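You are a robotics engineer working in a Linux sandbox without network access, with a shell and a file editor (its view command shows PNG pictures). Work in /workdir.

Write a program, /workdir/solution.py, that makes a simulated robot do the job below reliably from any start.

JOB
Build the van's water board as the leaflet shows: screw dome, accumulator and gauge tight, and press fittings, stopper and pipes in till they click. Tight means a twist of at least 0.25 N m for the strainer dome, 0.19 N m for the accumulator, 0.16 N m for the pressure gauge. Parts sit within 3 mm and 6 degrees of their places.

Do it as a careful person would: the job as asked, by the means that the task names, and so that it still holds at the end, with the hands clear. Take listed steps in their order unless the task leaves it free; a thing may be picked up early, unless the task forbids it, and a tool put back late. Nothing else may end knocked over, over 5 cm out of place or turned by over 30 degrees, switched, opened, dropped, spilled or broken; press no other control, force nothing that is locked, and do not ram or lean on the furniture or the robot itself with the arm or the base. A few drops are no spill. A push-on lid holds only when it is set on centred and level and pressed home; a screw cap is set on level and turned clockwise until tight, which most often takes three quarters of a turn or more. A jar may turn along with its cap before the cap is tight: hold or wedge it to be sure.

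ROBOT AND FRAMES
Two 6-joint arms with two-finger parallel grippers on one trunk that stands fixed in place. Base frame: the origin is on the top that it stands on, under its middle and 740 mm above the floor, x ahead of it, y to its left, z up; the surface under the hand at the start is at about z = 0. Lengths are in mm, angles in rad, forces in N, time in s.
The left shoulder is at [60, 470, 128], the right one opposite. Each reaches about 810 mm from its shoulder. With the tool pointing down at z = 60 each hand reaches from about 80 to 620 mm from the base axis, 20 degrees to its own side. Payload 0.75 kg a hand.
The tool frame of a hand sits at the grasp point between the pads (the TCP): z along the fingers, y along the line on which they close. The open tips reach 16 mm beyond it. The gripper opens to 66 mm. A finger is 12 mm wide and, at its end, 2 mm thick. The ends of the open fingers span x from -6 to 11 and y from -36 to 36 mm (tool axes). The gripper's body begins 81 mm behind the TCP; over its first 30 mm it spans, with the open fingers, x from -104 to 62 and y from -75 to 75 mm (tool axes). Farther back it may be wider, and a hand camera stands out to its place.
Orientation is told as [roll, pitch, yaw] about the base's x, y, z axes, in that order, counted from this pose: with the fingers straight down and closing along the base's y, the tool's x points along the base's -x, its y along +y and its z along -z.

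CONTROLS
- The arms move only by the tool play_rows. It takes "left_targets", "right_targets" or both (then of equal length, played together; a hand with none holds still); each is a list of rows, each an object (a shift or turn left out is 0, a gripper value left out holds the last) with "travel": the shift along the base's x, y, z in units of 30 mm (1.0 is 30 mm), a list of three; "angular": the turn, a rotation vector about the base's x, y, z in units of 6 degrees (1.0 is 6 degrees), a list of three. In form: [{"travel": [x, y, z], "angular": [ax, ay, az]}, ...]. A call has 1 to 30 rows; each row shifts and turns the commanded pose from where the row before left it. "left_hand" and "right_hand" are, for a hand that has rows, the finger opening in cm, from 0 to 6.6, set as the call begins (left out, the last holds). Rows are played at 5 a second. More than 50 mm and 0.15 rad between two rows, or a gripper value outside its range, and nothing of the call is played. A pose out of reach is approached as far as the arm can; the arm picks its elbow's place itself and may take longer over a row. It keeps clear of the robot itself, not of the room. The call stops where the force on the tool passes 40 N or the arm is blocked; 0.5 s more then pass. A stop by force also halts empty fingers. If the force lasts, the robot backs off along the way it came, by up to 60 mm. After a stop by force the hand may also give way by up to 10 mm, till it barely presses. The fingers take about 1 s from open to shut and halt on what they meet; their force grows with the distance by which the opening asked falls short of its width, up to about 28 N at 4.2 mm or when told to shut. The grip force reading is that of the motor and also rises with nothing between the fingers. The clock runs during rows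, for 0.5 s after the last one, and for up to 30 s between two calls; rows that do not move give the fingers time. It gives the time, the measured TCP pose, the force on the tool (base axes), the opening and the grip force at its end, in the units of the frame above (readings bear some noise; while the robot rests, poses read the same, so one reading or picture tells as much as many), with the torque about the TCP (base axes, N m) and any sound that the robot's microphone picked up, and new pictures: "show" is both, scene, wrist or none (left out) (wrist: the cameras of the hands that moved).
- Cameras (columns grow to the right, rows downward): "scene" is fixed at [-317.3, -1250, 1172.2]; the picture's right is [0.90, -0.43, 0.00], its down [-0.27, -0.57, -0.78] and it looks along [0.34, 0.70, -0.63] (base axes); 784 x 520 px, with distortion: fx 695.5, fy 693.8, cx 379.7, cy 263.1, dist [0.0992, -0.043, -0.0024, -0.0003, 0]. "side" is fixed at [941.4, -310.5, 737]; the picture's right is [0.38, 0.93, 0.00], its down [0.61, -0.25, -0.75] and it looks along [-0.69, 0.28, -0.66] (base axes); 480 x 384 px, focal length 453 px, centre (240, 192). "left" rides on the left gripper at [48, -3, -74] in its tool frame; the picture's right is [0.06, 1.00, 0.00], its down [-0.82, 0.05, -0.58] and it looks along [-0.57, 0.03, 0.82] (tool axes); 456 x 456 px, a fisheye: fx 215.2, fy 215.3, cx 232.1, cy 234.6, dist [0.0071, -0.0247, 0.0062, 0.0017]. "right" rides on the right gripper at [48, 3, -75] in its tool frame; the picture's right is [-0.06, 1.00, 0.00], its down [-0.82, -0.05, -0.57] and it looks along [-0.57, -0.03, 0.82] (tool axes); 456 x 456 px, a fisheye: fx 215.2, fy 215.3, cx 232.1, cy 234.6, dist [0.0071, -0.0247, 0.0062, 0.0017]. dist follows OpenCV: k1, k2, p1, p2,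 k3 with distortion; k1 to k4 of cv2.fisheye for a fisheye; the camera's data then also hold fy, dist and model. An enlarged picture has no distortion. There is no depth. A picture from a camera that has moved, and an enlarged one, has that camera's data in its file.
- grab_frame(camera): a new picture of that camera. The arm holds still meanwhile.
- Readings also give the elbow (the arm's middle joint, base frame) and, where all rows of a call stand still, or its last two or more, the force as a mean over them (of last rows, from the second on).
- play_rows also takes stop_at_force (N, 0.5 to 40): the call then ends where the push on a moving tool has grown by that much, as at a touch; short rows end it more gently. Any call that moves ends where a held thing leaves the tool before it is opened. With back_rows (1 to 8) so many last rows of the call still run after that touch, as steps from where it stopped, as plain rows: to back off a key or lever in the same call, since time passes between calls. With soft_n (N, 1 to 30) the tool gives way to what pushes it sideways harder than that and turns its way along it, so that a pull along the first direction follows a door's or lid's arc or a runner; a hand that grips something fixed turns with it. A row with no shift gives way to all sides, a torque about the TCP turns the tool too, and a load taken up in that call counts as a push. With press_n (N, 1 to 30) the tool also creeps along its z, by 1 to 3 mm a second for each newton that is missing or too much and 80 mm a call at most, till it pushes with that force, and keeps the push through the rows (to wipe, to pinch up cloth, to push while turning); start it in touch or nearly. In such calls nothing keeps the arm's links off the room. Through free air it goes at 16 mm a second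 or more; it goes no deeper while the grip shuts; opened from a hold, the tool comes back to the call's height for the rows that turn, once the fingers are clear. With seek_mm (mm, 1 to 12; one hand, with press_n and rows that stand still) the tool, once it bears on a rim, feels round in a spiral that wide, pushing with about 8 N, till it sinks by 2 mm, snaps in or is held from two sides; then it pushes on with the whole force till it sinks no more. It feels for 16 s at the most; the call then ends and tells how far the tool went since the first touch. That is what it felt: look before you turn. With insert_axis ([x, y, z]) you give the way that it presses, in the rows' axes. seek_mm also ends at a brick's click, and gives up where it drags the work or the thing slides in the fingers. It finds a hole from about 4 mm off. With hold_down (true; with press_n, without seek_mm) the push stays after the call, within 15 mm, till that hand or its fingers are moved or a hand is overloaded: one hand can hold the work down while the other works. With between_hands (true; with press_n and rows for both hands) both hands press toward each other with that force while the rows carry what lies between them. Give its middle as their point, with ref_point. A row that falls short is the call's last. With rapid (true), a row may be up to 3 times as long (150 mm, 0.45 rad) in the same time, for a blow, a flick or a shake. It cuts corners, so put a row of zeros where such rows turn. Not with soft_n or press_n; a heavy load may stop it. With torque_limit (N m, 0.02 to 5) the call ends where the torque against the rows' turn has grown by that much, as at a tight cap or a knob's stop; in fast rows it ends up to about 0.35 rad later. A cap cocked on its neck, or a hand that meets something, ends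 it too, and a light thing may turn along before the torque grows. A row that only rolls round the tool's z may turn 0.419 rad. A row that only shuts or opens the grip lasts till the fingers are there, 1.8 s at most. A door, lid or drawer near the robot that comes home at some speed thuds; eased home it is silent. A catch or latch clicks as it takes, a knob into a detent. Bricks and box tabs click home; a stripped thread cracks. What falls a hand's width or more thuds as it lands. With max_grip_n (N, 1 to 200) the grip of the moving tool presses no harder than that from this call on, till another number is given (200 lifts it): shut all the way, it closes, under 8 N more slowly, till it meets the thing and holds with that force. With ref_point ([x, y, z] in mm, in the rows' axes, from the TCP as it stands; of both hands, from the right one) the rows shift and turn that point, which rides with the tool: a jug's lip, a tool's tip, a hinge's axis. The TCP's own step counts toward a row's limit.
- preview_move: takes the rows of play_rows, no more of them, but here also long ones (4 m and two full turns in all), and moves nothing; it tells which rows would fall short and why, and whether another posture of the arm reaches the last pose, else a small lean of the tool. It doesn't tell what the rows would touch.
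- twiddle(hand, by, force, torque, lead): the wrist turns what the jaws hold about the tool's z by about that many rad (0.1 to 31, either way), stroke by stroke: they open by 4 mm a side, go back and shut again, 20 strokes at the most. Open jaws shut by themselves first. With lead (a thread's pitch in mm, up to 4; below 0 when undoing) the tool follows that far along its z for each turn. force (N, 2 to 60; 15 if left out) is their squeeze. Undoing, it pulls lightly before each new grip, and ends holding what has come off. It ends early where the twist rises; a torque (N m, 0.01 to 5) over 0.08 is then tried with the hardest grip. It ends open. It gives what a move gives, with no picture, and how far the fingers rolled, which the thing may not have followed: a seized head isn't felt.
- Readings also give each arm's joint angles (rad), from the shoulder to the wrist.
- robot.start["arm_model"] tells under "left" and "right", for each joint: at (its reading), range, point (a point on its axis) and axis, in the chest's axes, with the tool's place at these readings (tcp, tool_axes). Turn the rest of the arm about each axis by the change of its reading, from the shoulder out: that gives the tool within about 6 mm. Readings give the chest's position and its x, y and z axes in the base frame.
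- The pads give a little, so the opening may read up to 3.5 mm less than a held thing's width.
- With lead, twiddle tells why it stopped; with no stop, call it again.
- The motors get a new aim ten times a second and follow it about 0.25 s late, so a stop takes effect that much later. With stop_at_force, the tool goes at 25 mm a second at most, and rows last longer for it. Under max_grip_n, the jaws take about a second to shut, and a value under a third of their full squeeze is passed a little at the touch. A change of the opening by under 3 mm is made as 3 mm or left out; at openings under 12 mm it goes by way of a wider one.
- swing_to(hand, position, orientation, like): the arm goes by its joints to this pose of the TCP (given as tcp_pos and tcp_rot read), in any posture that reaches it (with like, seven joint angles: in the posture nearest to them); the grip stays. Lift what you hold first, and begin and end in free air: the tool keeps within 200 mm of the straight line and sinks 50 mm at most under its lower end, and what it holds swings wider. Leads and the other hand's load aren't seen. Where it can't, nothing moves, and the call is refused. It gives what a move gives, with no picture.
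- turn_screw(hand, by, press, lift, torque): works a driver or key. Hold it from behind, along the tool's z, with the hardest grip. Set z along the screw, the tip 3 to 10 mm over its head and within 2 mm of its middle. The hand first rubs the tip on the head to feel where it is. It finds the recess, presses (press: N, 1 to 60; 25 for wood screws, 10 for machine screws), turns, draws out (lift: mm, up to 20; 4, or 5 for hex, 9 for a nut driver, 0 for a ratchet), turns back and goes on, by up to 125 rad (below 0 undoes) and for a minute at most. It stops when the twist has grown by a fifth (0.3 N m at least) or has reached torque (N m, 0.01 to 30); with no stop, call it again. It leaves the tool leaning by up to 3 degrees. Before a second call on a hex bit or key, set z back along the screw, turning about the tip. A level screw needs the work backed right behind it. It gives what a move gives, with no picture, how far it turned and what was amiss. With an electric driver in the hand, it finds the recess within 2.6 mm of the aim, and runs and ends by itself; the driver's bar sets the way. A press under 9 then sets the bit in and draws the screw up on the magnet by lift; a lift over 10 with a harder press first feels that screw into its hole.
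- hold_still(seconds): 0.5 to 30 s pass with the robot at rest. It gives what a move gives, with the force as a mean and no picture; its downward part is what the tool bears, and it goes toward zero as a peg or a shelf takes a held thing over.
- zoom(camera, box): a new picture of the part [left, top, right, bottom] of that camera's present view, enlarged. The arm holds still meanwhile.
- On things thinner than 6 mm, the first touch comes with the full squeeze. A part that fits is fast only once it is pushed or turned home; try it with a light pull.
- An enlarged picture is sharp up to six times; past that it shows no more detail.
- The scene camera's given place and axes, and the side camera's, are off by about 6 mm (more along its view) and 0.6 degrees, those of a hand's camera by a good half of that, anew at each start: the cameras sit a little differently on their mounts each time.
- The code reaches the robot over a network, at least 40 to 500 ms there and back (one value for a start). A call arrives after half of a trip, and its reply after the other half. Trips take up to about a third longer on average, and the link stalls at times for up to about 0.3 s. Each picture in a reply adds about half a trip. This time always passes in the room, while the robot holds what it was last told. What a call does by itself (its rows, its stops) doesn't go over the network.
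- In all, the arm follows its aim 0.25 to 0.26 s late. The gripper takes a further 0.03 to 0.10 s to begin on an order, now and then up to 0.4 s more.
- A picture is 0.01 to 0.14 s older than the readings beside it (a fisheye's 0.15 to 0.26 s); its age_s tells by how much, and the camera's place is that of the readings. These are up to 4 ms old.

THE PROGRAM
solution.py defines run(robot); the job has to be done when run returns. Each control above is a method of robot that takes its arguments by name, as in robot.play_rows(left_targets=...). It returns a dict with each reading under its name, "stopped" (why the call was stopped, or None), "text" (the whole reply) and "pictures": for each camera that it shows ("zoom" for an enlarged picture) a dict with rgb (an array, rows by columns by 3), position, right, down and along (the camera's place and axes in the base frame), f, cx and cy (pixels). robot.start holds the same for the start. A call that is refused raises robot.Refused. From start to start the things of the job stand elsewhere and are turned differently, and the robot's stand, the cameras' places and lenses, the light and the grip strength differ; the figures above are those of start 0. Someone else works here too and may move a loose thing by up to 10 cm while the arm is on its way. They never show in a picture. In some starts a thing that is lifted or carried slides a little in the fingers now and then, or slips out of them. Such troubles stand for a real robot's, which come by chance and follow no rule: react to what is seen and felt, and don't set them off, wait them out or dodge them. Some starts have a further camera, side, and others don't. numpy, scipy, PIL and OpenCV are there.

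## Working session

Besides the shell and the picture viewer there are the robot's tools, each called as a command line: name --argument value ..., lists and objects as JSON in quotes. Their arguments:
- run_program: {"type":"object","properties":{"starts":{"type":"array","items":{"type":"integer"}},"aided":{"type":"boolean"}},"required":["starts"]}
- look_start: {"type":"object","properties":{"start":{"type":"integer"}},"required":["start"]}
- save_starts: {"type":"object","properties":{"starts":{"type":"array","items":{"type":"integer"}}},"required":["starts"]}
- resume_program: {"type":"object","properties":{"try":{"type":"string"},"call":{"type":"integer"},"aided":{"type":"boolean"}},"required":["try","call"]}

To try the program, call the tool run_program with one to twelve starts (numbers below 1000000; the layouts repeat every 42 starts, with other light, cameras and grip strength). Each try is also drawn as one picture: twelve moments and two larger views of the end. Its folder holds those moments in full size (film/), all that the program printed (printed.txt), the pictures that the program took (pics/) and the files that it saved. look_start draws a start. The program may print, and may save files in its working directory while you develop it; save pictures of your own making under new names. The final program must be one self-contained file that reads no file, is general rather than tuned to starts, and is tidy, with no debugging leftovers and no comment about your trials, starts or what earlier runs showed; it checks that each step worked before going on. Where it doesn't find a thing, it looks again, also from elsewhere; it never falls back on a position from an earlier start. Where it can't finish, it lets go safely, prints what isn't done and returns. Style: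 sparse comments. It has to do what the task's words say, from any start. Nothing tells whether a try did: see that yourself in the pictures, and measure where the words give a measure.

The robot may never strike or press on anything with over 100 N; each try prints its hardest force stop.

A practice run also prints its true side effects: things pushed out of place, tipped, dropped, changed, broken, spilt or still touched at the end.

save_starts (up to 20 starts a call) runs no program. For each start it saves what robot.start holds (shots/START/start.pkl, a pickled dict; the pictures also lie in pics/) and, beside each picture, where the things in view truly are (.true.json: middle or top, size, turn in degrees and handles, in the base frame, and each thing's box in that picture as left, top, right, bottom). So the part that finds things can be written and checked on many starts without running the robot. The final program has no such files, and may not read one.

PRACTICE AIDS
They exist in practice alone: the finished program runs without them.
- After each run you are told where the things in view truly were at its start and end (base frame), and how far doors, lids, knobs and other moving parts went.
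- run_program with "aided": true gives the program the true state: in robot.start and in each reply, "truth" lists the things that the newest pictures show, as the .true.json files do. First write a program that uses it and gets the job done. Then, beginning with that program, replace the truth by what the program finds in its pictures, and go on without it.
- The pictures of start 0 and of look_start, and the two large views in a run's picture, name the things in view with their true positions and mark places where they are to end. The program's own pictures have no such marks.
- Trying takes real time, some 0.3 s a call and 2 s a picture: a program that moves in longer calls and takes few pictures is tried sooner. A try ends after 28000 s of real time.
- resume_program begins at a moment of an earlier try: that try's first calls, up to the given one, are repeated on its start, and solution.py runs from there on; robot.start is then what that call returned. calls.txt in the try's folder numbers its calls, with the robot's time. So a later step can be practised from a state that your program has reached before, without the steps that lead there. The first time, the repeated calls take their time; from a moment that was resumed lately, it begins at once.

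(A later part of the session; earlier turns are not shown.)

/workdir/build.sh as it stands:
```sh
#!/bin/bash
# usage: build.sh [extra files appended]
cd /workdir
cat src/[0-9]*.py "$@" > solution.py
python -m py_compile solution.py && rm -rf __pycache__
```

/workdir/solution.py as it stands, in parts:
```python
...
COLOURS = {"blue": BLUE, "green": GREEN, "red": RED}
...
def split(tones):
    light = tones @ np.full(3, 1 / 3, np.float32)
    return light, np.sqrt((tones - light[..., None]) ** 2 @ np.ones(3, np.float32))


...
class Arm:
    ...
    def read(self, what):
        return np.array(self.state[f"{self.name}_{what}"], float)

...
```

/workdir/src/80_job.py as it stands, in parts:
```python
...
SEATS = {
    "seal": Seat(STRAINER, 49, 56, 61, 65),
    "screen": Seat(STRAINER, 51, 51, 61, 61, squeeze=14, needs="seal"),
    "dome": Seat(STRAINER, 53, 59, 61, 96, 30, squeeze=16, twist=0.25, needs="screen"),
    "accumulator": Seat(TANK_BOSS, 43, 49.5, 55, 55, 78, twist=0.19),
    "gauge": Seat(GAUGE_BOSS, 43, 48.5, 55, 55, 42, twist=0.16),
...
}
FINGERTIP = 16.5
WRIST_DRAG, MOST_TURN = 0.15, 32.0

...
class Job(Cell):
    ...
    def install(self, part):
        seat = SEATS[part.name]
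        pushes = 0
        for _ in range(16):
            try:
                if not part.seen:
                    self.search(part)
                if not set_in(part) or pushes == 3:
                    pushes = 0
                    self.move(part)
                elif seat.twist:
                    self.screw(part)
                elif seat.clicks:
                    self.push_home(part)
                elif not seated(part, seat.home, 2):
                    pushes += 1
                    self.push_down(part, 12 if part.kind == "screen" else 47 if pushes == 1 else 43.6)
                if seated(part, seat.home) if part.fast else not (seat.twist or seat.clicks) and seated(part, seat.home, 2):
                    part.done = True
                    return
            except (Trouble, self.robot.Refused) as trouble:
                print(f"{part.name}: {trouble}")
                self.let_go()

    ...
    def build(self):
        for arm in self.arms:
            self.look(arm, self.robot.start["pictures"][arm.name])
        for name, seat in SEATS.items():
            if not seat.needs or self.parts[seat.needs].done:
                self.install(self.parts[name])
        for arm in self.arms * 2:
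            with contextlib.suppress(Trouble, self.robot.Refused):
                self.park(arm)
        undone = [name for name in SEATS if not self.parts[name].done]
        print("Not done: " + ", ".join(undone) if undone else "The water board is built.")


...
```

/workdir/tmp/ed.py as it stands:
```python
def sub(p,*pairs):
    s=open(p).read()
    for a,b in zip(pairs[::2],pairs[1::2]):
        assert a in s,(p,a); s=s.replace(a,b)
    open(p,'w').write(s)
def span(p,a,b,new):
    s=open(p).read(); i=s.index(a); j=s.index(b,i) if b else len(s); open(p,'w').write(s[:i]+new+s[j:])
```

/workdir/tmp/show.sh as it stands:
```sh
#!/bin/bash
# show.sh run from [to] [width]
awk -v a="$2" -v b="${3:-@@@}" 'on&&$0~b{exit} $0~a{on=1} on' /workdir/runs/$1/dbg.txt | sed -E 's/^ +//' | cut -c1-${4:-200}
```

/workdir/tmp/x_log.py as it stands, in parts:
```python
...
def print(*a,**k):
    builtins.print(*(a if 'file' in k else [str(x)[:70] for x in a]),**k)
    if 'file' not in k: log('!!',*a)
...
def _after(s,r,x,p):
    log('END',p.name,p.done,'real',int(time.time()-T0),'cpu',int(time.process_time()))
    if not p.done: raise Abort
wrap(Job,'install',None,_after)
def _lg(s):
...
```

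```bash
cd /workdir; python - <<'E'
exec(open('tmp/ed.py').read())
sub('src/80_job.py','''FINGERTIP = 16.5
''','''STEPS = [["seal"], ["screen"], ["dome"], ["accumulator"], ["gauge"],
         [f"{name} fitting" for name in COLOURS] + ["stopper"], [f"{name} pipe" for name in COLOURS]]
FINGERTIP = 16.5
''','for _ in range(16):','for _ in range(10):','''            except (Trouble, self.robot.Refused) as trouble:''','''            except (Trouble, self.robot.Refused, np.linalg.LinAlgError) as trouble:''',
'''        for name, seat in SEATS.items():
            if not seat.needs or self.parts[seat.needs].done:
                self.install(self.parts[name])
''','''        for step in STEPS:
            for name in step * 2:
                part, needs = self.parts[name], SEATS[name].needs
                if not part.done and (not needs or self.parts[needs].done):
                    self.install(part)
''')
sub('tmp/x_log.py',"    if not p.done: raise Abort\n","","MAXT=7","MAXT=14")
E
./build.sh; python - <<'E'
import ast,re,collections
s=open('/workdir/solution.py').read(); t=ast.parse(s)
names=set()
for n in ast.walk(t):
    if isinstance(n,(ast.FunctionDef,ast.ClassDef)): names.add(n.name)
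    if isinstance(n,ast.Name) and isinstance(n.ctx,ast.Store): names.add(n.id)
    if isinstance(n,ast.Attribute) and isinstance(n.ctx,ast.Store): names.add(n.attr)
    if isinstance(n,ast.alias): names.add(n.asname or n.name)
loads=collections.Counter([n.id for n in ast.walk(t) if isinstance(n,ast.Name) and isinstance(n.ctx,ast.Load)]+[n.attr for n in ast.walk(t) if isinstance(n,ast.Attribute) and isinstance(n.ctx,ast.Load)])
print([n for n in names if not loads[n]]); print(max(map(len,s.split('\n'))))
E
cat src/20_shapes.py | head -200; ./build.sh tmp/x_log.py
```

```text
['least_squares', '_']
126
# ---------------------------------------------------------------- shapes

def lit(colour, normal_z):
    return np.asarray(colour, float) * np.maximum(0.55 + 0.45 * np.asarray(normal_z), 0.42)[..., None]


def segment(a, b, step=1.0):
    n = max(int(norm(b - a) / step), 1)
    t = (np.arange(n)[:, None] + 0.5) / n
    return a + t * (b - a), np.tile((b - a) / n, (n, 1))


class Solid:
    """A shape with its pose T. Its skin is (points, normals, colours, areas) in its own frame."""
    opacity = 1.0

    def placed(self, T):
        other = copy.copy(self)
        other.T = T
        return other

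    @property
    def centre(self):
        return apply(self.T, self.middle)

    @property
    def axis(self):
        return self.T[:3, 2]


class Hull(Solid):
    """A convex polyhedron. Holes are (x, y, radius) in its top; blur is how unsharp its edges are, in mm."""

    def __init__(self, points, colour, holes=(), blur=0.0, T=None):
        self.points = np.asarray(points, float)
        self.colour, self.holes, self.blur = colour, holes, blur
        self.T = np.eye(4) if T is None else T
        planes = ConvexHull(self.points).equations
        self.planes = planes[np.unique(planes.round(4), axis=0, return_index=True)[1]]
        on = np.abs(self.points @ self.planes[:, :3].T + self.planes[:, 3]) < 1e-3
        lines = [segment(self.points[i], self.points[j])
                 for i, j in itertools.combinations(range(len(on)), 2) if (on[i] & on[j]).sum() > 1]
        self.lines = [np.concatenate(part) for part in zip(*lines)]
        self.middle = self.points.mean(0)
        self.reach = norm(self.points - self.middle).max()

    def edges(self, eye):
        return self.lines

    def cast(self, eye, rays):
        speed = rays @ self.planes[:, :3].T
        t = -(self.planes[:, :3] @ eye + self.planes[:, 3]) / np.where(np.abs(speed) < 1e-12, 1e-12, speed)
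        entry = np.where(speed < -1e-12, t, -np.inf)
        face, depth = entry.argmax(1), entry.max(1)
        hit = (depth > 0) & (depth < np.where(speed < -1e-12, np.inf, t).min(1))
        spot = eye + rays * np.where(hit, depth, 0)[:, None]
        for x, y, radius in self.holes:
            hit &= np.hypot(spot[:, 0] - x, spot[:, 1] - y) > radius
        return np.where(hit, depth, np.inf), self.planes[face, :3], np.tile(self.colour, (len(rays), 1))

    def distance(self, P):
        return (P @ self.planes[:, :3].T + self.planes[:, 3]).max(-1)

    def skin(self, step):
        span = np.arange(-self.reach, self.reach, step)
        points, normals = [], []
        for plane in self.planes:
            foot = self.middle - plane[:3] * (plane[:3] @ self.middle + plane[3])
            face = apply(at(foot, plane[:3]), grid(span, span, [0]))
            points.append(face[self.distance(face) < 1e-3])
            normals.append(np.tile(plane[:3], (len(points[-1]), 1)))
        points = np.concatenate(points)
        return points, np.concatenate(normals), np.tile(self.colour, (len(points), 1)), np.full(len(points), step ** 2)


class Box(Hull):
    def __init__(self, xs, ys, zs, colour, **more):
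        super().__init__(list(itertools.product(xs, ys, zs)), colour, **more)
        self.half = np.ptp(self.points, axis=0) / 2

    def distance(self, P):
        beyond = np.abs(P - self.middle) - self.half
        distance = norm(np.maximum(beyond, 0)) + np.minimum(beyond.max(-1), 0)
        for x, y, radius in self.holes:
            distance = np.maximum(distance, radius - np.hypot(P[..., 0] - x, P[..., 1] - y))
        return distance


class Lathe(Solid):
    """A body turned about its z. The profile lists (radius, z, colour of the face that ends there),
    and runs outward along the underside, up the outside and inward over the top."""

    def __init__(self, profile, T=None, blur=0.0):
        self.r, self.z = np.array([p[:2] for p in profile], float).T
        self.colours = np.array([p[2] for p in profile[1:]], float)
        self.T, self.blur = T, blur
        self.normals = unit(np.c_[np.diff(self.z), -np.diff(self.r)])
        self.middle = Z * (self.z.min() + self.z.max()) / 2
        self.reach = np.hypot(self.r, self.z - self.middle[2]).max()
        self.radius, self.length = self.r.max(), self.z.max()
        self.points = grid((-self.radius, self.radius), (-self.radius, self.radius), (self.z.min(), self.length))

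    def edges(self, eye):
        lines = []
        for r, z in zip(self.r, self.z):
            if r > 0:
                n = int(12 * r) + 8
                a = compass(n)
                lines.append((np.c_[r * np.cos(a), r * np.sin(a), np.full(n, z)],
                              np.c_[-np.sin(a), np.cos(a), np.zeros(n)] * 2 * np.pi * r / n))
        for r0, z0, r1, z1 in zip(self.r, self.z, self.r[1:], self.z[1:]):
            if z0 != z1:
                c = (r0 - (r1 - r0) / (z1 - z0) * (z0 - eye[2])) / (np.hypot(eye[0], eye[1]) + 1e-9)
                for sign in (1, -1) if abs(c) < 1 else ():
                    out = spin(2, np.arctan2(eye[1], eye[0]) + sign * np.arccos(c)) @ X
                    lines.append(segment(out * r0 + Z * z0, out * r1 + Z * z1, 0.5))
        return [np.concatenate(part) for part in zip(*lines)]

    def cast(self, eye, rays):
        nr, nz = self.normals.T
        level = nr * self.r[:-1] + nz * self.z[:-1] - nz * eye[2]
        rise = rays[:, 2:] * nz
        a = nr ** 2 * (rays[:, :2] ** 2).sum(1)[:, None] - rise ** 2
        b = nr ** 2 * (rays[:, :2] @ eye[:2])[:, None] + level * rise
        c = nr ** 2 * (eye[:2] @ eye[:2]) - level ** 2
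        root = np.where(nr == 0, 0, b * b - a * c)
        a = np.where(np.abs(a) < 1e-12, 1e-12, a)
        length = np.hypot(np.diff(self.r), np.diff(self.z))
        depths = np.full(a.shape, np.inf)
        for sign in (1, -1):
            t = (sign * np.sqrt(np.maximum(root, 0)) - b) / a
            dr = np.hypot(eye[0] + t * rays[:, :1], eye[1] + t * rays[:, 1:2]) - self.r[:-1]
            dz = eye[2] + t * rays[:, 2:] - self.z[:-1]
            along = dz * nr - dr * nz
            hit = (root >= 0) & (t > 0) & (along >= 0) & (along <= length) & (np.abs(dr * nr + dz * nz) < 1e-3)
            depths = np.minimum(depths, np.where(hit, t, np.inf))
        face, depth = depths.argmin(1), depths.min(1)
        out = unit(eye[:2] + rays[:, :2] * np.minimum(depth, 1e6)[:, None])
        return depth, np.c_[out * nr[face, None], nz[face]], self.colours[face]

    def distance(self, P):
        dr = np.hypot(P[..., :1], P[..., 1:2]) - self.r[:-1]
        dz = P[..., 2:] - self.z[:-1]
        er, ez = np.diff(self.r), np.diff(self.z)
        t = np.clip((dr * er + dz * ez) / (er ** 2 + ez ** 2), 0, 1)
        crossings = ((dz > 0) != (dz > ez)) & (dr < dz * er / np.where(ez == 0, 1, ez))
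        return np.hypot(dr - t * er, dz - t * ez).min(-1) * np.where(crossings.sum(-1) % 2, -1, 1)

    def skin(self, step, rims=False):
        rings = []
        for k, (nr, nz) in enumerate(self.normals):
            ends = np.array([self.r[k:k + 2], self.z[k:k + 2]]).T
            spots, widths = segment(*ends, step)
            for r, z in np.r_[spots[:-1] + widths[:-1] / 2, ends[1:]] if rims else spots:
                a = compass(int(2 * np.pi * r / step) + 3) + len(rings)
                c, s, one = np.cos(a), np.sin(a), np.ones(len(a))
                rings.append((np.c_[r * c, r * s, z * one], np.c_[nr * c, nr * s, nz * one],
                              np.outer(one, self.colours[k]), one * 2 * np.pi * r * norm(widths[0]) / len(a)))
        return [np.concatenate(part) for part in zip(*rings)]


def nearest(solids, P, cap):
    """The distance from each point to the nearest solid, as far as it is under cap."""
    flat = P.reshape(-1, 3)
    x, y, z = np.ascontiguousarray(flat.T)
    distance = np.full(len(flat), float(cap))
    lowest, highest = np.array([(v.min(), v.max()) for v in (x, y, z)]).T
    for solid in solids:
        corners = apply(solid.T, solid.points)
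        low, high = corners.min(0) - cap, corners.max(0) + cap
        if (low < highest).all() and (high > lowest).all():
            near = np.flatnonzero((z < high[2]) & (z > low[2]) & (x > low[0]) & (x < high[0])
                                  & (y > low[1]) & (y < high[1]))
            local = (flat[near] - solid.T[:3, 3]) @ solid.T[:3, :3]
            distance[near] = np.minimum(distance[near], solid.distance(local))
    return distance.reshape(P.shape[:-1])


def cast(solids, eye, rays):
    """Depth, colour and index of the solid that each ray meets first."""
    depth, colour, owner = np.full(len(rays), np.inf), np.zeros((len(rays), 3)), np.full(len(rays), -1)
    for k, solid in sorted(enumerate(solids), key=lambda item: -item[1].opacity):
        to_middle = solid.centre - eye
        ahead = np.maximum(rays @ to_middle, 0)
        near = np.flatnonzero(to_middle @ to_middle - ahead ** 2 <= solid.reach ** 2)
        if len(near):
            R = solid.T[:3, :3]
            d, normal, paint = solid.cast((eye - solid.T[:3, 3]) @ R, rays[near] @ R)
            first = d < depth[near]
            near = near[first]
            depth[near], owner[near] = d[first], k
            colour[near] += solid.opacity * (lit(paint[first], normal[first] @ R[2]) - colour[near])
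    return depth, colour, owner
```

```bash
cd /workdir; sed -i '/import least_squares/d' src/10_base.py; ./build.sh tmp/x_log.py; df -h . | tail -1; du -sh runs
```

```text
/dev/vda        252G  6.7G   75G   9% /
4.7G	runs
```

run_program --starts '[45,48,51,52,56,57,60,62,63,65,66,67]'

```text
start 45: the program ran to its end; ended at 1872 s after 849 calls; force stops 0; side effects: none; picture: runs/025_start45/film.png
truly, at the start (base frame, mm): dome seal middle [325.0, 230.0, 19.0], turned -90.0 degrees; strainer screen middle [200.0, 215.0, 31.0], turned -77.0 degrees; strainer dome middle [252.0, 377.0, 34.0], turned 95.0 degrees; accumulator middle [410.0, 230.0, 81.0], turned -90.0 degrees; pressure gauge middle [478.0, 318.0, 23.0], turned -34.0 degrees; check fitting middle [316.0, -341.0, 21.0], turned 73.0 degrees; pipe tail middle [380.0, -320.0, 49.0], turned -90.0 degrees; check fitting middle [303.0, -232.0, 21.0], turned 24.0 degrees; pipe tail middle [380.0, -390.0, 49.0], turned -90.0 degrees; check fitting middle [241.0, -443.0, 21.0], turned 18.0 degrees; pipe tail middle [380.0, -250.0, 49.0], turned -90.0 degrees; port stopper middle [223.0, -396.0, 20.0], turned 64.0 degrees; manifold plate middle [340.0, -20.0, 36.0], turned -90.0 degrees; water kit board middle [330.0, -20.0, 15.0], turned -90.0 degrees; water board leaflet middle [593.0, -90.0, 133.0], turned -91.0 degrees
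truly, at the end (base frame, mm): dome seal middle [381.0, 88.0, 51.0], turned 167.0 degrees; strainer screen middle [381.0, 88.0, 73.0], turned 12.0 degrees; strainer dome middle [381.0, 88.0, 78.0], turned 146.0 degrees; accumulator middle [381.0, -20.0, 107.0], turned 178.0 degrees; pressure gauge middle [381.0, -125.0, 66.0], turned 44.0 degrees; check fitting middle [293.0, 88.0, 67.0], turned -134.0 degrees; pipe tail middle [293.0, 88.0, 119.0], turned -151.0 degrees; check fitting middle [293.0, 16.0, 67.0], turned -149.0 degrees; pipe tail middle [293.0, 16.0, 119.0], turned -155.0 degrees; check fitting middle [293.0, -56.0, 67.0], turned 166.0 degrees; pipe tail middle [293.0, -56.0, 119.0], turned 113.0 degrees; port stopper middle [293.0, -128.0, 55.0], turned -76.0 degrees; orange t-shirt middle [398.0, -757.0, 32.0], its own corners (two of the hem, then the upper outer ends) [[337.0, -761.0, 2.0], [390.0, -755.0, 1.0], [431.0, -858.0, 1.0], [347.0, -682.0, 1.0]], the middle of its top edge [481.0, -766.0, 3.0], 18% lying open
The water board is built.

start 48: the program ran to its end; ended at 1659 s after 850 calls; force stops 0; side effects: none; picture: runs/025_start48/film.png
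truly, at the start (base frame, mm): dome seal middle [325.0, 230.0, 19.0], turned -90.0 degrees; strainer screen middle [499.0, 348.0, 15.0], turned 87.0 degrees; strainer dome middle [313.0, 315.0, 34.0], turned 111.0 degrees; accumulator middle [100.0, 250.0, 27.0], turned -47.0 degrees; pressure gauge middle [469.0, 258.0, 32.0], turned -83.0 degrees; check fitting middle [440.0, -433.0, 21.0], turned 154.0 degrees; pipe tail middle [380.0, -320.0, 49.0], turned -90.0 degrees; check fitting middle [202.0, -284.0, 21.0], turned 72.0 degrees; pipe tail middle [380.0, -390.0, 49.0], turned -90.0 degrees; check fitting middle [258.0, -448.0, 21.0], turned 73.0 degrees; pipe tail middle [380.0, -250.0, 49.0], turned -90.0 degrees; port stopper middle [415.0, -368.0, 20.0], turned 107.0 degrees; manifold plate middle [340.0, -20.0, 36.0], turned -90.0 degrees; water kit board middle [330.0, -20.0, 15.0], turned -90.0 degrees; water board leaflet middle [592.0, 6.0, 133.0], turned -89.0 degrees
truly, at the end (base frame, mm): dome seal middle [382.0, 88.0, 51.0], turned 86.0 degrees; strainer screen middle [382.0, 89.0, 73.0], turned -93.0 degrees; strainer dome middle [382.0, 88.0, 78.0], turned -164.0 degrees; accumulator middle [382.0, -20.0, 107.0], turned 54.0 degrees; pressure gauge middle [382.0, -125.0, 66.0], turned -98.0 degrees; check fitting middle [294.0, 88.0, 67.0], turned -144.0 degrees; pipe tail middle [294.0, 88.0, 119.0], turned 58.0 degrees; check fitting middle [294.0, 16.0, 67.0], turned -147.0 degrees; pipe tail middle [294.0, 16.0, 119.0], turned -162.0 degrees; check fitting middle [294.0, -56.0, 67.0], turned -132.0 degrees; pipe tail middle [294.0, -56.0, 119.0], turned 169.0 degrees; port stopper middle [294.0, -128.0, 55.0], turned -76.0 degrees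; orange t-shirt middle [398.0, -757.0, 32.0], its own corners (two of the hem, then the upper outer ends) [[337.0, -761.0, 2.0], [390.0, -755.0, 1.0], [431.0, -858.0, 1.0], [347.0, -682.0, 1.0]], the middle of its top edge [481.0, -766.0, 3.0], 18% lying open
The water board is built.

start 51: the program ran to its end; ended at 2254 s after 1100 calls; force stops 0; side effects: none; picture: runs/025_start51/film.png
truly, at the start (base frame, mm): dome seal middle [325.0, 230.0, 19.0], turned -90.0 degrees; strainer screen middle [209.0, 95.0, 31.0], turned 28.0 degrees; strainer dome middle [303.0, 407.0, 34.0], turned 43.0 degrees; accumulator middle [410.0, 230.0, 81.0], turned -90.0 degrees; pressure gauge middle [450.0, 325.0, 32.0], turned -122.0 degrees; check fitting middle [345.0, -417.0, 21.0], turned 81.0 degrees; pipe tail middle [380.0, -320.0, 49.0], turned -90.0 degrees; check fitting middle [216.0, -63.0, 21.0], turned 83.0 degrees; pipe tail middle [380.0, -390.0, 49.0], turned -90.0 degrees; check fitting middle [471.0, -271.0, 21.0], turned -57.0 degrees; pipe tail middle [380.0, -250.0, 49.0], turned -90.0 degrees; port stopper middle [498.0, -349.0, 11.0], turned 14.0 degrees; manifold plate middle [340.0, -20.0, 36.0], turned -90.0 degrees; water kit board middle [330.0, -20.0, 15.0], turned -90.0 degrees; water board leaflet middle [588.0, 3.0, 133.0], turned -91.0 degrees
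truly, at the end (base frame, mm): dome seal middle [381.0, 88.0, 51.0], turned 77.0 degrees; strainer screen middle [381.0, 88.0, 73.0], turned 1.0 degrees; strainer dome middle [381.0, 88.0, 78.0], turned 152.0 degrees; accumulator middle [381.0, -20.0, 107.0], turned 114.0 degrees; pressure gauge middle [381.0, -125.0, 66.0], turned -139.0 degrees; check fitting middle [293.0, 88.0, 67.0], turned -156.0 degrees; pipe tail middle [293.0, 88.0, 119.0], turned -111.0 degrees; check fitting middle [293.0, 16.0, 67.0], turned -148.0 degrees; pipe tail middle [293.0, 16.0, 119.0], turned 57.0 degrees; check fitting middle [293.0, -56.0, 67.0], turned 145.0 degrees; pipe tail middle [293.0, -56.0, 119.0], turned -158.0 degrees; port stopper middle [293.0, -128.0, 55.0], turned 25.0 degrees; manifold plate middle [339.0, -20.0, 36.0], turned -90.0 degrees; water kit board middle [330.0, -20.0, 15.0], turned -90.0 degrees; water board leaflet middle [588.0, 3.0, 133.0], turned -91.0 degrees
seal: it slipped out of the fingers
screen: it is not where it was
accumulator: it is not where it was
accumulator: no clear way for the left arm
blue fitting: no clear way for the right arm
green pipe: it does not show in the hand
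green pipe: it is not to be seen
green pipe: it is not to be seen
green pipe: it is not to be seen
green pipe: it is not to be seen
green pipe: it is not to be seen
green pipe: it is not to be seen
green pipe: it is not to be seen
green pipe: it is not to be seen
green pipe: it is not to be seen
ABORT

start 52: the program ran to its end; ended at 1802 s after 888 calls; force stops 0; side effects: none; picture: runs/025_start52/film.png
truly, at the start (base frame, mm): dome seal middle [325.0, 230.0, 19.0], turned -90.0 degrees; strainer screen middle [217.0, 183.0, 31.0], turned 16.0 degrees; strainer dome middle [285.0, 399.0, 34.0], turned 98.0 degrees; accumulator middle [410.0, 230.0, 81.0], turned -90.0 degrees; pressure gauge middle [194.0, 311.0, 32.0], turned 113.0 degrees; check fitting middle [296.0, -216.0, 21.0], turned 10.0 degrees; pipe tail middle [380.0, -320.0, 49.0], turned -90.0 degrees; check fitting middle [465.0, -345.0, 21.0], turned 69.0 degrees; pipe tail middle [380.0, -390.0, 49.0], turned -90.0 degrees; check fitting middle [416.0, -322.0, 21.0], turned -12.0 degrees; pipe tail middle [380.0, -250.0, 49.0], turned -90.0 degrees; port stopper middle [214.0, -2.0, 20.0], turned -19.0 degrees; manifold plate middle [340.0, -20.0, 36.0], turned -90.0 degrees; water kit board middle [330.0, -20.0, 15.0], turned -90.0 degrees; water board leaflet middle [598.0, -27.0, 133.0], turned -91.0 degrees
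truly, at the end (base frame, mm): dome seal middle [382.0, 87.0, 51.0], turned -92.0 degrees; strainer screen middle [381.0, 88.0, 73.0], turned 158.0 degrees; strainer dome middle [382.0, 87.0, 78.0], turned -25.0 degrees; accumulator middle [382.0, -21.0, 107.0], turned 171.0 degrees; pressure gauge middle [382.0, -126.0, 66.0], turned 44.0 degrees; check fitting middle [294.0, 88.0, 67.0], turned 165.0 degrees; pipe tail middle [294.0, 88.0, 119.0], turned -156.0 degrees; check fitting middle [294.0, 16.0, 67.0], turned -135.0 degrees; pipe tail middle [294.0, 16.0, 119.0], turned -145.0 degrees; check fitting middle [294.0, -56.0, 67.0], turned -104.0 degrees; pipe tail middle [294.0, -56.0, 119.0], turned 168.0 degrees; port stopper middle [294.0, -128.0, 55.0], turned -15.0 degrees; orange t-shirt middle [398.0, -757.0, 32.0], its own corners (two of the hem, then the upper outer ends) [[337.0, -761.0, 2.0], [390.0, -755.0, 1.0], [431.0, -858.0, 1.0], [347.0, -682.0, 1.0]], the middle of its top edge [481.0, -766.0, 3.0], 18% lying open
The water board is built.

start 56: the program ran to its end; ended at 1464 s after 816 calls; force stops 0; side effects: none; picture: runs/025_start56/film.png
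truly, at the start (base frame, mm): dome seal middle [325.0, 230.0, 19.0], turned -90.0 degrees; strainer screen middle [202.0, -10.0, 31.0], turned 171.0 degrees; strainer dome middle [231.0, 242.0, 34.0], turned 34.0 degrees; accumulator middle [586.0, 263.0, 27.0], turned 171.0 degrees; pressure gauge middle [233.0, 353.0, 32.0], turned -155.0 degrees; check fitting middle [439.0, -352.0, 21.0], turned 76.0 degrees; pipe tail middle [380.0, -320.0, 49.0], turned -90.0 degrees; check fitting middle [310.0, -358.0, 21.0], turned -3.0 degrees; pipe tail middle [380.0, -390.0, 49.0], turned -90.0 degrees; check fitting middle [211.0, -383.0, 21.0], turned -95.0 degrees; pipe tail middle [380.0, -250.0, 49.0], turned -90.0 degrees; port stopper middle [202.0, -124.0, 20.0], turned -2.0 degrees; manifold plate middle [340.0, -20.0, 36.0], turned -90.0 degrees; water kit board middle [330.0, -20.0, 15.0], turned -90.0 degrees; water board leaflet middle [595.0, -138.0, 133.0], turned -89.0 degrees
truly, at the end (base frame, mm): dome seal middle [382.0, 88.0, 51.0], turned 111.0 degrees; strainer screen middle [382.0, 88.0, 73.0], turned -11.0 degrees; strainer dome middle [382.0, 88.0, 78.0], turned 51.0 degrees; accumulator middle [382.0, -20.0, 107.0], turned 52.0 degrees; pressure gauge middle [381.0, -125.0, 66.0], turned 135.0 degrees; check fitting middle [294.0, 88.0, 67.0], turned -104.0 degrees; pipe tail middle [294.0, 88.0, 119.0], turned -138.0 degrees; check fitting middle [294.0, 16.0, 67.0], turned -149.0 degrees; pipe tail middle [294.0, 16.0, 119.0], turned -156.0 degrees; check fitting middle [293.0, -56.0, 67.0], turned -134.0 degrees; pipe tail middle [293.0, -56.0, 119.0], turned -87.0 degrees; port stopper middle [293.0, -128.0, 55.0], turned -110.0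 degrees; orange t-shirt middle [398.0, -757.0, 32.0], its own corners (two of the hem, then the upper outer ends) [[337.0, -761.0, 2.0], [390.0, -755.0, 1.0], [431.0, -858.0, 1.0], [347.0, -682.0, 1.0]], the middle of its top edge [481.0, -766.0, 3.0], 18% lying open
The water board is built.

start 57: the program ran to its end; ended at 1677 s after 908 calls; force stops 0; side effects: none; picture: runs/025_start57/film.png
truly, at the start (base frame, mm): dome seal middle [325.0, 230.0, 19.0], turned -90.0 degrees; strainer screen middle [249.0, 436.0, 15.0], turned -2.0 degrees; strainer dome middle [205.0, 320.0, 34.0], turned 121.0 degrees; accumulator middle [410.0, 230.0, 81.0], turned -90.0 degrees; pressure gauge middle [348.0, 326.0, 32.0], turned 24.0 degrees; check fitting middle [223.0, -433.0, 21.0], turned 49.0 degrees; pipe tail middle [380.0, -320.0, 49.0], turned -90.0 degrees; check fitting middle [198.0, -247.0, 21.0], turned -133.0 degrees; pipe tail middle [380.0, -390.0, 49.0], turned -90.0 degrees; check fitting middle [325.0, -434.0, 21.0], turned -35.0 degrees; pipe tail middle [380.0, -250.0, 49.0], turned -90.0 degrees; port stopper middle [344.0, -244.0, 20.0], turned -164.0 degrees; manifold plate middle [340.0, -20.0, 36.0], turned -90.0 degrees; water kit board middle [330.0, -20.0, 15.0], turned -90.0 degrees; water board leaflet middle [595.0, -19.0, 133.0], turned -91.0 degrees
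truly, at the end (base frame, mm): dome seal middle [382.0, 88.0, 51.0], turned -126.0 degrees; strainer screen middle [382.0, 88.0, 73.0], turned 35.0 degrees; strainer dome middle [382.0, 87.0, 78.0], turned -83.0 degrees; accumulator middle [382.0, -21.0, 107.0], turned -44.0 degrees; pressure gauge middle [381.0, -126.0, 66.0], turned 124.0 degrees; check fitting middle [294.0, 88.0, 67.0], turned -140.0 degrees; pipe tail middle [294.0, 88.0, 119.0], turned 59.0 degrees; check fitting middle [294.0, 16.0, 67.0], turned 180.0 degrees; pipe tail middle [294.0, 16.0, 119.0], turned -148.0 degrees; check fitting middle [293.0, -56.0, 67.0], turned -165.0 degrees; pipe tail middle [293.0, -56.0, 119.0], turned 167.0 degrees; port stopper middle [293.0, -128.0, 55.0], turned -104.0 degrees; orange t-shirt middle [398.0, -757.0, 32.0], its own corners (two of the hem, then the upper outer ends) [[337.0, -761.0, 2.0], [390.0, -755.0, 1.0], [431.0, -858.0, 1.0], [347.0, -682.0, 1.0]], the middle of its top edge [481.0, -766.0, 3.0], 18% lying open
seal: it slipped out of the fingers
accumulator: it is not where it was
accumulator: no clear way for the left arm
The water board is built.

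start 60: the program ran to its end; ended at 948 s after 387 calls; force stops 0; side effects: none; picture: runs/025_start60/film.png
truly, at the start (base frame, mm): dome seal middle [325.0, 230.0, 19.0], turned -90.0 degrees; strainer screen middle [198.0, 201.0, 31.0], turned -64.0 degrees; strainer dome middle [483.0, 364.0, 31.0], turned -74.0 degrees; accumulator middle [255.0, 312.0, 36.0], turned -64.0 degrees; pressure gauge middle [345.0, 372.0, 32.0], turned -78.0 degrees; check fitting middle [465.0, -383.0, 21.0], turned -16.0 degrees; pipe tail middle [380.0, -320.0, 49.0], turned -90.0 degrees; check fitting middle [192.0, -363.0, 21.0], turned 173.0 degrees; pipe tail middle [380.0, -390.0, 49.0], turned -90.0 degrees; check fitting middle [377.0, -455.0, 20.0], turned -126.0 degrees; pipe tail middle [380.0, -250.0, 49.0], turned -90.0 degrees; port stopper middle [545.0, -232.0, 11.0], turned 30.0 degrees; manifold plate middle [340.0, -20.0, 36.0], turned -90.0 degrees; water kit board middle [330.0, -20.0, 15.0], turned -90.0 degrees; water board leaflet middle [607.0, 1.0, 133.0], turned -90.0 degrees
truly, at the end (base frame, mm): dome seal middle [382.0, 88.0, 51.0], turned 106.0 degrees; strainer screen middle [382.0, 88.0, 73.0], turned 37.0 degrees; strainer dome middle [485.0, 10.0, 31.0], turned 43.0 degrees; accumulator middle [255.0, 312.0, 36.0], turned -64.0 degrees; pressure gauge middle [345.0, 372.0, 32.0], turned -78.0 degrees; check fitting middle [465.0, -383.0, 21.0], turned -15.0 degrees; pipe tail middle [380.0, -320.0, 49.0], turned -90.0 degrees; check fitting middle [192.0, -363.0, 21.0], turned 173.0 degrees; pipe tail middle [380.0, -390.0, 49.0], turned -90.0 degrees; check fitting middle [377.0, -455.0, 19.0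], turned -126.0 degrees; pipe tail middle [380.0, -250.0, 49.0], turned -90.0 degrees; port stopper middle [545.0, -232.0, 11.0], turned 30.0 degrees; water board leaflet middle [607.0, 1.0, 133.0], turned -90.0 degrees; manifold plate middle [340.0, -20.0, 36.0], turned -90.0 degrees; water kit board middle [330.0, -20.0, 15.0], turned -90.0 degrees; wire spool middle [870.0, 10.0, 193.0], turned 90.0 degrees
dome: it is not where it was
dome: it is not where it was
dome: it is not where it was
dome: it is not where it was
dome: it is not where it was
dome: it is not where it was
dome: it is not where it was
dome: it is not where it was
dome: it is not where it was
dome: it is not where it was
dome: it is not to be seen
dome: it is not where it was
dome: it is not where it was
dome: it is not where it was
dome: it is not where it was
ABORT

start 62: the program ran to its end; ended at 1587 s after 827 calls; force stops 0; side effects: none; picture: runs/025_start62/film.png
truly, at the start (base frame, mm): dome seal middle [325.0, 280.0, 19.0], turned -90.0 degrees; strainer screen middle [168.0, 72.0, 15.0], turned -90.0 degrees; strainer dome middle [320.0, 386.0, 34.0], turned -34.0 degrees; accumulator middle [580.0, 320.0, 27.0], turned -166.0 degrees; pressure gauge middle [243.0, 403.0, 32.0], turned 78.0 degrees; check fitting middle [167.0, -285.0, 13.0], turned -66.0 degrees; pipe tail middle [380.0, -270.0, 49.0], turned -90.0 degrees; check fitting middle [205.0, -261.0, 21.0], turned -103.0 degrees; pipe tail middle [380.0, -340.0, 49.0], turned -90.0 degrees; check fitting middle [316.0, -165.0, 21.0], turned -75.0 degrees; pipe tail middle [380.0, -200.0, 49.0], turned -90.0 degrees; port stopper middle [442.0, -245.0, 20.0], turned -32.0 degrees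; manifold plate middle [340.0, 30.0, 36.0], turned -90.0 degrees; water kit board middle [330.0, 30.0, 15.0], turned -90.0 degrees; water board leaflet middle [605.0, -3.0, 133.0], turned -90.0 degrees
truly, at the end (base frame, mm): dome seal middle [381.0, 139.0, 51.0], turned -14.0 degrees; strainer screen middle [381.0, 139.0, 73.0], turned 117.0 degrees; strainer dome middle [381.0, 139.0, 78.0], turned -89.0 degrees; accumulator middle [381.0, 31.0, 107.0], turned 68.0 degrees; pressure gauge middle [381.0, -74.0, 66.0], turned 137.0 degrees; check fitting middle [293.0, 139.0, 67.0], turned 107.0 degrees; pipe tail middle [293.0, 139.0, 119.0], turned -122.0 degrees; check fitting middle [293.0, 67.0, 67.0], turned -164.0 degrees; pipe tail middle [293.0, 67.0, 119.0], turned -164.0 degrees; check fitting middle [293.0, -5.0, 67.0], turned -175.0 degrees; pipe tail middle [293.0, -5.0, 119.0], turned -16.0 degrees; port stopper middle [293.0, -77.0, 55.0], turned -105.0 degrees; orange t-shirt middle [398.0, -707.0, 32.0], its own corners (two of the hem, then the upper outer ends) [[337.0, -711.0, 2.0], [390.0, -705.0, 1.0], [431.0, -808.0, 1.0], [347.0, -632.0, 1.0]], the middle of its top edge [481.0, -716.0, 3.0], 18% lying open
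blue fitting: the arm fell short
The water board is built.

start 63: the program ran to its end; ended at 1409 s after 767 calls; force stops 0; side effects: none; picture: runs/025_start63/film.png
truly, at the start (base frame, mm): dome seal middle [325.0, 230.0, 19.0], turned -90.0 degrees; strainer screen middle [462.0, 299.0, 31.0], turned -103.0 degrees; strainer dome middle [197.0, 38.0, 34.0], turned 12.0 degrees; accumulator middle [311.0, 337.0, 36.0], turned 114.0 degrees; pressure gauge middle [193.0, 157.0, 32.0], turned 9.0 degrees; check fitting middle [207.0, -107.0, 21.0], turned -60.0 degrees; pipe tail middle [380.0, -320.0, 49.0], turned -90.0 degrees; check fitting middle [460.0, -488.0, 12.0], turned 140.0 degrees; pipe tail middle [380.0, -390.0, 49.0], turned -90.0 degrees; check fitting middle [427.0, -257.0, 21.0], turned -43.0 degrees; pipe tail middle [380.0, -250.0, 49.0], turned -90.0 degrees; port stopper middle [323.0, -420.0, 20.0], turned -153.0 degrees; manifold plate middle [340.0, -20.0, 36.0], turned -90.0 degrees; water kit board middle [330.0, -20.0, 15.0], turned -90.0 degrees; water board leaflet middle [592.0, -65.0, 133.0], turned -90.0 degrees
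truly, at the end (base frame, mm): dome seal middle [382.0, 88.0, 51.0], turned -12.0 degrees; strainer screen middle [382.0, 88.0, 73.0], turned -89.0 degrees; strainer dome middle [381.0, 88.0, 78.0], turned 95.0 degrees; accumulator middle [381.0, -20.0, 107.0], turned -172.0 degrees; pressure gauge middle [381.0, -125.0, 66.0], turned 52.0 degrees; check fitting middle [293.0, 88.0, 67.0], turned -178.0 degrees; pipe tail middle [293.0, 88.0, 119.0], turned 52.0 degrees; check fitting middle [293.0, 16.0, 67.0], turned 35.0 degrees; pipe tail middle [293.0, 16.0, 119.0], turned -151.0 degrees; check fitting middle [293.0, -56.0, 67.0], turned 165.0 degrees; pipe tail middle [293.0, -56.0, 119.0], turned -15.0 degrees; port stopper middle [293.0, -128.0, 55.0], turned -75.0 degrees; orange t-shirt middle [398.0, -757.0, 32.0], its own corners (two of the hem, then the upper outer ends) [[337.0, -761.0, 2.0], [390.0, -755.0, 1.0], [431.0, -858.0, 1.0], [347.0, -682.0, 1.0]], the middle of its top edge [481.0, -766.0, 3.0], 18% lying open
The water board is built.

start 65: the program ran to its end; ended at 1874 s after 881 calls; force stops 0; side effects: none; picture: runs/025_start65/film.png
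truly, at the start (base frame, mm): dome seal middle [325.0, 230.0, 19.0], turned -90.0 degrees; strainer screen middle [197.0, 114.0, 31.0], turned 99.0 degrees; strainer dome middle [330.0, 341.0, 34.0], turned 74.0 degrees; accumulator middle [410.0, 230.0, 81.0], turned -90.0 degrees; pressure gauge middle [456.0, 351.0, 32.0], turned 149.0 degrees; check fitting middle [452.0, -314.0, 21.0], turned 76.0 degrees; pipe tail middle [380.0, -320.0, 49.0], turned -90.0 degrees; check fitting middle [409.0, -482.0, 12.0], turned -44.0 degrees; pipe tail middle [380.0, -390.0, 49.0], turned -90.0 degrees; check fitting middle [260.0, -517.0, 12.0], turned 99.0 degrees; pipe tail middle [380.0, -250.0, 49.0], turned -90.0 degrees; port stopper middle [310.0, -387.0, 20.0], turned 30.0 degrees; manifold plate middle [340.0, -20.0, 36.0], turned -90.0 degrees; water kit board middle [330.0, -20.0, 15.0], turned -90.0 degrees; water board leaflet middle [600.0, -76.0, 133.0], turned -89.0 degrees
truly, at the end (base frame, mm): dome seal middle [381.0, 89.0, 51.0], turned -87.0 degrees; strainer screen middle [382.0, 89.0, 73.0], turned 133.0 degrees; strainer dome middle [381.0, 89.0, 78.0], turned 168.0 degrees; accumulator middle [381.0, -19.0, 107.0], turned -52.0 degrees; pressure gauge middle [381.0, -124.0, 66.0], turned 97.0 degrees; check fitting middle [293.0, 89.0, 67.0], turned 105.0 degrees; pipe tail middle [293.0, 89.0, 119.0], turned -138.0 degrees; check fitting middle [293.0, 17.0, 67.0], turned -149.0 degrees; pipe tail middle [293.0, 17.0, 119.0], turned 77.0 degrees; check fitting middle [293.0, -55.0, 67.0], turned -111.0 degrees; pipe tail middle [293.0, -55.0, 119.0], turned 152.0 degrees; port stopper middle [293.0, -127.0, 55.0], turned -78.0 degrees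; orange t-shirt middle [398.0, -757.0, 32.0], its own corners (two of the hem, then the upper outer ends) [[337.0, -761.0, 2.0], [390.0, -755.0, 1.0], [431.0, -858.0, 1.0], [347.0, -682.0, 1.0]], the middle of its top edge [481.0, -766.0, 3.0], 18% lying open
green fitting: it slipped out of the fingers
red fitting: the arm fell short
red fitting: it slipped out of the fingers
The water board is built.

start 66: the program ran to its end; ended at 1653 s after 833 calls; force stops 0; side effects: none; picture: runs/025_start66/film.png
truly, at the start (base frame, mm): dome seal middle [325.0, 230.0, 19.0], turned -90.0 degrees; strainer screen middle [466.0, 311.0, 31.0], turned -165.0 degrees; strainer dome middle [453.0, 413.0, 32.0], turned 148.0 degrees; accumulator middle [249.0, 217.0, 36.0], turned 79.0 degrees; pressure gauge middle [310.0, 397.0, 32.0], turned 82.0 degrees; check fitting middle [211.0, -257.0, 21.0], turned 150.0 degrees; pipe tail middle [380.0, -320.0, 49.0], turned -90.0 degrees; check fitting middle [223.0, -152.0, 21.0], turned -17.0 degrees; pipe tail middle [380.0, -390.0, 49.0], turned -90.0 degrees; check fitting middle [330.0, -262.0, 21.0], turned -103.0 degrees; pipe tail middle [380.0, -250.0, 49.0], turned -90.0 degrees; port stopper middle [209.0, -398.0, 20.0], turned 16.0 degrees; manifold plate middle [340.0, -20.0, 36.0], turned -90.0 degrees; water kit board middle [330.0, -20.0, 15.0], turned -90.0 degrees; water board leaflet middle [600.0, 20.0, 133.0], turned -89.0 degrees
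truly, at the end (base frame, mm): dome seal middle [382.0, 88.0, 51.0], turned -82.0 degrees; strainer screen middle [382.0, 88.0, 73.0], turned -158.0 degrees; strainer dome middle [382.0, 88.0, 78.0], turned 15.0 degrees; accumulator middle [382.0, -20.0, 107.0], turned -173.0 degrees; pressure gauge middle [381.0, -125.0, 66.0], turned 163.0 degrees; check fitting middle [294.0, 88.0, 67.0], turned -133.0 degrees; pipe tail middle [294.0, 88.0, 119.0], turned -126.0 degrees; check fitting middle [294.0, 16.0, 67.0], turned -167.0 degrees; pipe tail middle [294.0, 16.0, 119.0], turned 62.0 degrees; check fitting middle [294.0, -56.0, 67.0], turned 163.0 degrees; pipe tail middle [294.0, -56.0, 119.0], turned -172.0 degrees; port stopper middle [293.0, -128.0, 55.0], turned -76.0 degrees; orange t-shirt middle [398.0, -757.0, 32.0], its own corners (two of the hem, then the upper outer ends) [[337.0, -761.0, 2.0], [390.0, -755.0, 1.0], [431.0, -858.0, 1.0], [347.0, -682.0, 1.0]], the middle of its top edge [481.0, -766.0, 3.0], 18% lying open
The water board is built.

start 67: the program ran to its end; ended at 1820 s after 834 calls; force stops 0; side effects: none; picture: runs/025_start67/film.png
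truly, at the start (base frame, mm): dome seal middle [325.0, 230.0, 19.0], turned -90.0 degrees; strainer screen middle [322.0, 387.0, 31.0], turned -156.0 degrees; strainer dome middle [179.0, 166.0, 32.0], turned 65.0 degrees; accumulator middle [512.0, 523.0, 27.0], turned -123.0 degrees; pressure gauge middle [254.0, 243.0, 32.0], turned -69.0 degrees; check fitting middle [459.0, -323.0, 21.0], turned 39.0 degrees; pipe tail middle [380.0, -320.0, 49.0], turned -90.0 degrees; check fitting middle [216.0, 32.0, 21.0], turned -123.0 degrees; pipe tail middle [380.0, -390.0, 49.0], turned -90.0 degrees; check fitting middle [311.0, -377.0, 21.0], turned 122.0 degrees; pipe tail middle [380.0, -250.0, 49.0], turned -90.0 degrees; port stopper middle [227.0, -388.0, 20.0], turned 113.0 degrees; manifold plate middle [340.0, -20.0, 36.0], turned -90.0 degrees; water kit board middle [330.0, -20.0, 15.0], turned -90.0 degrees; water board leaflet middle [613.0, 79.0, 133.0], turned -90.0 degrees
truly, at the end (base frame, mm): dome seal middle [382.0, 88.0, 51.0], turned -15.0 degrees; strainer screen middle [382.0, 88.0, 73.0], turned -119.0 degrees; strainer dome middle [382.0, 88.0, 78.0], turned -130.0 degrees; accumulator middle [382.0, -20.0, 107.0], turned 84.0 degrees; pressure gauge middle [381.0, -125.0, 66.0], turned -88.0 degrees; check fitting middle [294.0, 88.0, 67.0], turned -67.0 degrees; pipe tail middle [294.0, 88.0, 119.0], turned 41.0 degrees; check fitting middle [294.0, 16.0, 67.0], turned -174.0 degrees; pipe tail middle [294.0, 16.0, 119.0], turned -154.0 degrees; check fitting middle [294.0, -56.0, 67.0], turned 127.0 degrees; pipe tail middle [294.0, -56.0, 119.0], turned -86.0 degrees; port stopper middle [293.0, -128.0, 55.0], turned -135.0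 degrees; orange t-shirt middle [398.0, -757.0, 32.0], its own corners (two of the hem, then the upper outer ends) [[337.0, -761.0, 2.0], [390.0, -755.0, 1.0], [431.0, -858.0, 1.0], [347.0, -682.0, 1.0]], the middle of its top edge [481.0, -766.0, 3.0], 18% lying open
blue fitting: it is not where it was
The water board is built.
```

```bash
cd /workdir; tmp/show.sh 025_start51 "INSTALL blue pipe" "@@" 170 | grep -E "^(INSTALL|PICK|PUSH|SET|HOVER|seen .* pipe|UNSEEN .* pipe|!!|hold|SEARCH|END)" | head -48; grep -E "seen .* pipe|UNSEEN .* pipe" runs/025_start51/dbg.txt | head -9 | cut -c1-150
```

```text
INSTALL blue pipe
PICK blue pipe right tilt 19.7 at 54.0 open 30.0 [379.6 -300.3 9.1] [.00 .01 1.0]
seen blue pipe [379.8 -299.2 48.8] [.00 -.00 1.0] moved [.03 .77 -.37] [66.5 .94 1.8]
HOVER blue pipe right tilt 20.0 at 54.0 open 30.0 [294.0 108.0 80.5] [.00 .00 1.0]
hold [115, 116] [40.2 .79 1.2] [.23 -.59 -.86 -.00 .99 .04]
hold [117, 118] [36.0 .71 1.3] [1.0 .23 .23 .24 1.7 -.14]
seen blue pipe [294.0 108.5 118.9] [.01 .00 1.0] moved [-.44 -.26 -.02] [62.9 .92 1.7] [62.8 .92 1.8]
END blue pipe True real 2860 cpu 82
INSTALL green pipe
PICK green pipe right tilt 9.7 at 54.0 open 30.0 [379.4 -368.9 9.3] [.00 -.01 1.0]
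seen green pipe [379.7 -369.2 48.9] [.01 -.01 1.0] moved [.23 -.12 -.46] [17.5 .68 1.1]
HOVER green pipe right tilt 10.0 at 54.0 open 30.0 [294.0 36.0 80.5] [.00 .00 1.0]
!! green pipe: it does not show in the hand
SET_DOWN green pipe right tilt 9.7 at 54.5 open 30.0 [379.3 -368.6 8.9] [.01 -.01 1.0]
hold [124] [1.8 .27 .51] [1.7 .25 .54] [.00 .00 .00 .00 .00 .00]
seen green pipe [379.0 -369.1 48.6] [.01 -.02 1.0] moved [-1.1 .31 -.29] [18.4 .71 1.1]
PICK green pipe right tilt 1.3 at 54.0 open 30.0 [378.5 -368.3 8.6] [.01 -.02 1.0]
seen green pipe [378.9 -369.0 48.4] [.01 -.01 1.0] moved [-.13 .09 -.27] [39.0 .88 1.3]
HOVER green pipe right tilt .00 at 54.0 open 30.0 [294.0 36.0 80.5] [.00 .00 1.0]
hold [127, 128] [27.7 .66 1.2] [1.7 .94 -.43 -.43 1.9 .02]
hold [129, 130] [14.0 .58 .95] [.16 -.15 .97 .03 -.00 -.00]
UNSEEN green pipe [.00 .00 1.3] [.00 .00 1.3]
SEARCH green pipe
UNSEEN green pipe [.16 .12 .36] [.00 .00 .47]
seen red pipe [379.7 -230.0 48.9] [.01 .01 1.0] [28.4 .88 1.2]
!! green pipe: it is not to be seen
SEARCH green pipe
UNSEEN green pipe [.80 .24 .45] [.23 .15 .33]
seen red pipe [380.2 -230.5 48.9] [-.00 .02 1.0] [20.5 .86 1.0]
!! green pipe: it is not to be seen
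SEARCH green pipe
UNSEEN green pipe [.00 .00 .59]
seen red pipe [380.0 -230.1 48.2] [-.01 .00 1.0] [21.4 .87 1.1]
!! green pipe: it is not to be seen
SEARCH green pipe
UNSEEN green pipe [.20 .15 .26] [.00 .00 .42]
seen red pipe [380.2 -230.3 49.0] [-.01 .02 1.0] [25.4 .89 1.1]
!! green pipe: it is not to be seen
SEARCH green pipe
UNSEEN green pipe [.49 .19 .41] [.00 .00 .58]
seen red pipe [380.3 -230.6 48.5] [-.01 .03 1.0] [25.3 .92 1.1]
!! green pipe: it is not to be seen
SEARCH green pipe
UNSEEN green pipe [.00 .00 .56]
seen red pipe [379.9 -230.1 48.4] [-.00 .01 1.0] [19.5 .83 1.1]
!! green pipe: it is not to be seen
SEARCH green pipe
UNSEEN green pipe [.00 .00 .70]
 seen blue pipe [379.7 -300.0 49.1] [.00 .01 1.0] [28.3 .82 1.2] [.00 .00 .84]
 seen green pipe [379.5 -369.1 49.3] [.00 -.01 1.0] [32.9 .80 1.3] [4.9 .40 .76]
 seen red pipe [380.0 -230.1 49.3] [.00 .01 1.0] [27.0 .90 1.1]
 seen blue pipe [379.8 -299.2 48.8] [.00 -.00 1.0] moved [.03 .77 -.37] [66.5 .94 1.8]
 seen blue pipe [294.0 108.5 118.9] [.01 .00 1.0] moved [-.44 -.26 -.02] [62.9 .92 1.7] [62.8 .92 1.8]
 seen green pipe [379.7 -369.2 48.9] [.01 -.01 1.0] moved [.23 -.12 -.46] [17.5 .68 1.1]
 seen green pipe [379.0 -369.1 48.6] [.01 -.02 1.0] moved [-1.1 .31 -.29] [18.4 .71 1.1]
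 seen green pipe [378.9 -369.0 48.4] [.01 -.01 1.0] moved [-.13 .09 -.27] [39.0 .88 1.3]
 UNSEEN green pipe [.00 .00 1.3] [.00 .00 1.3]
```

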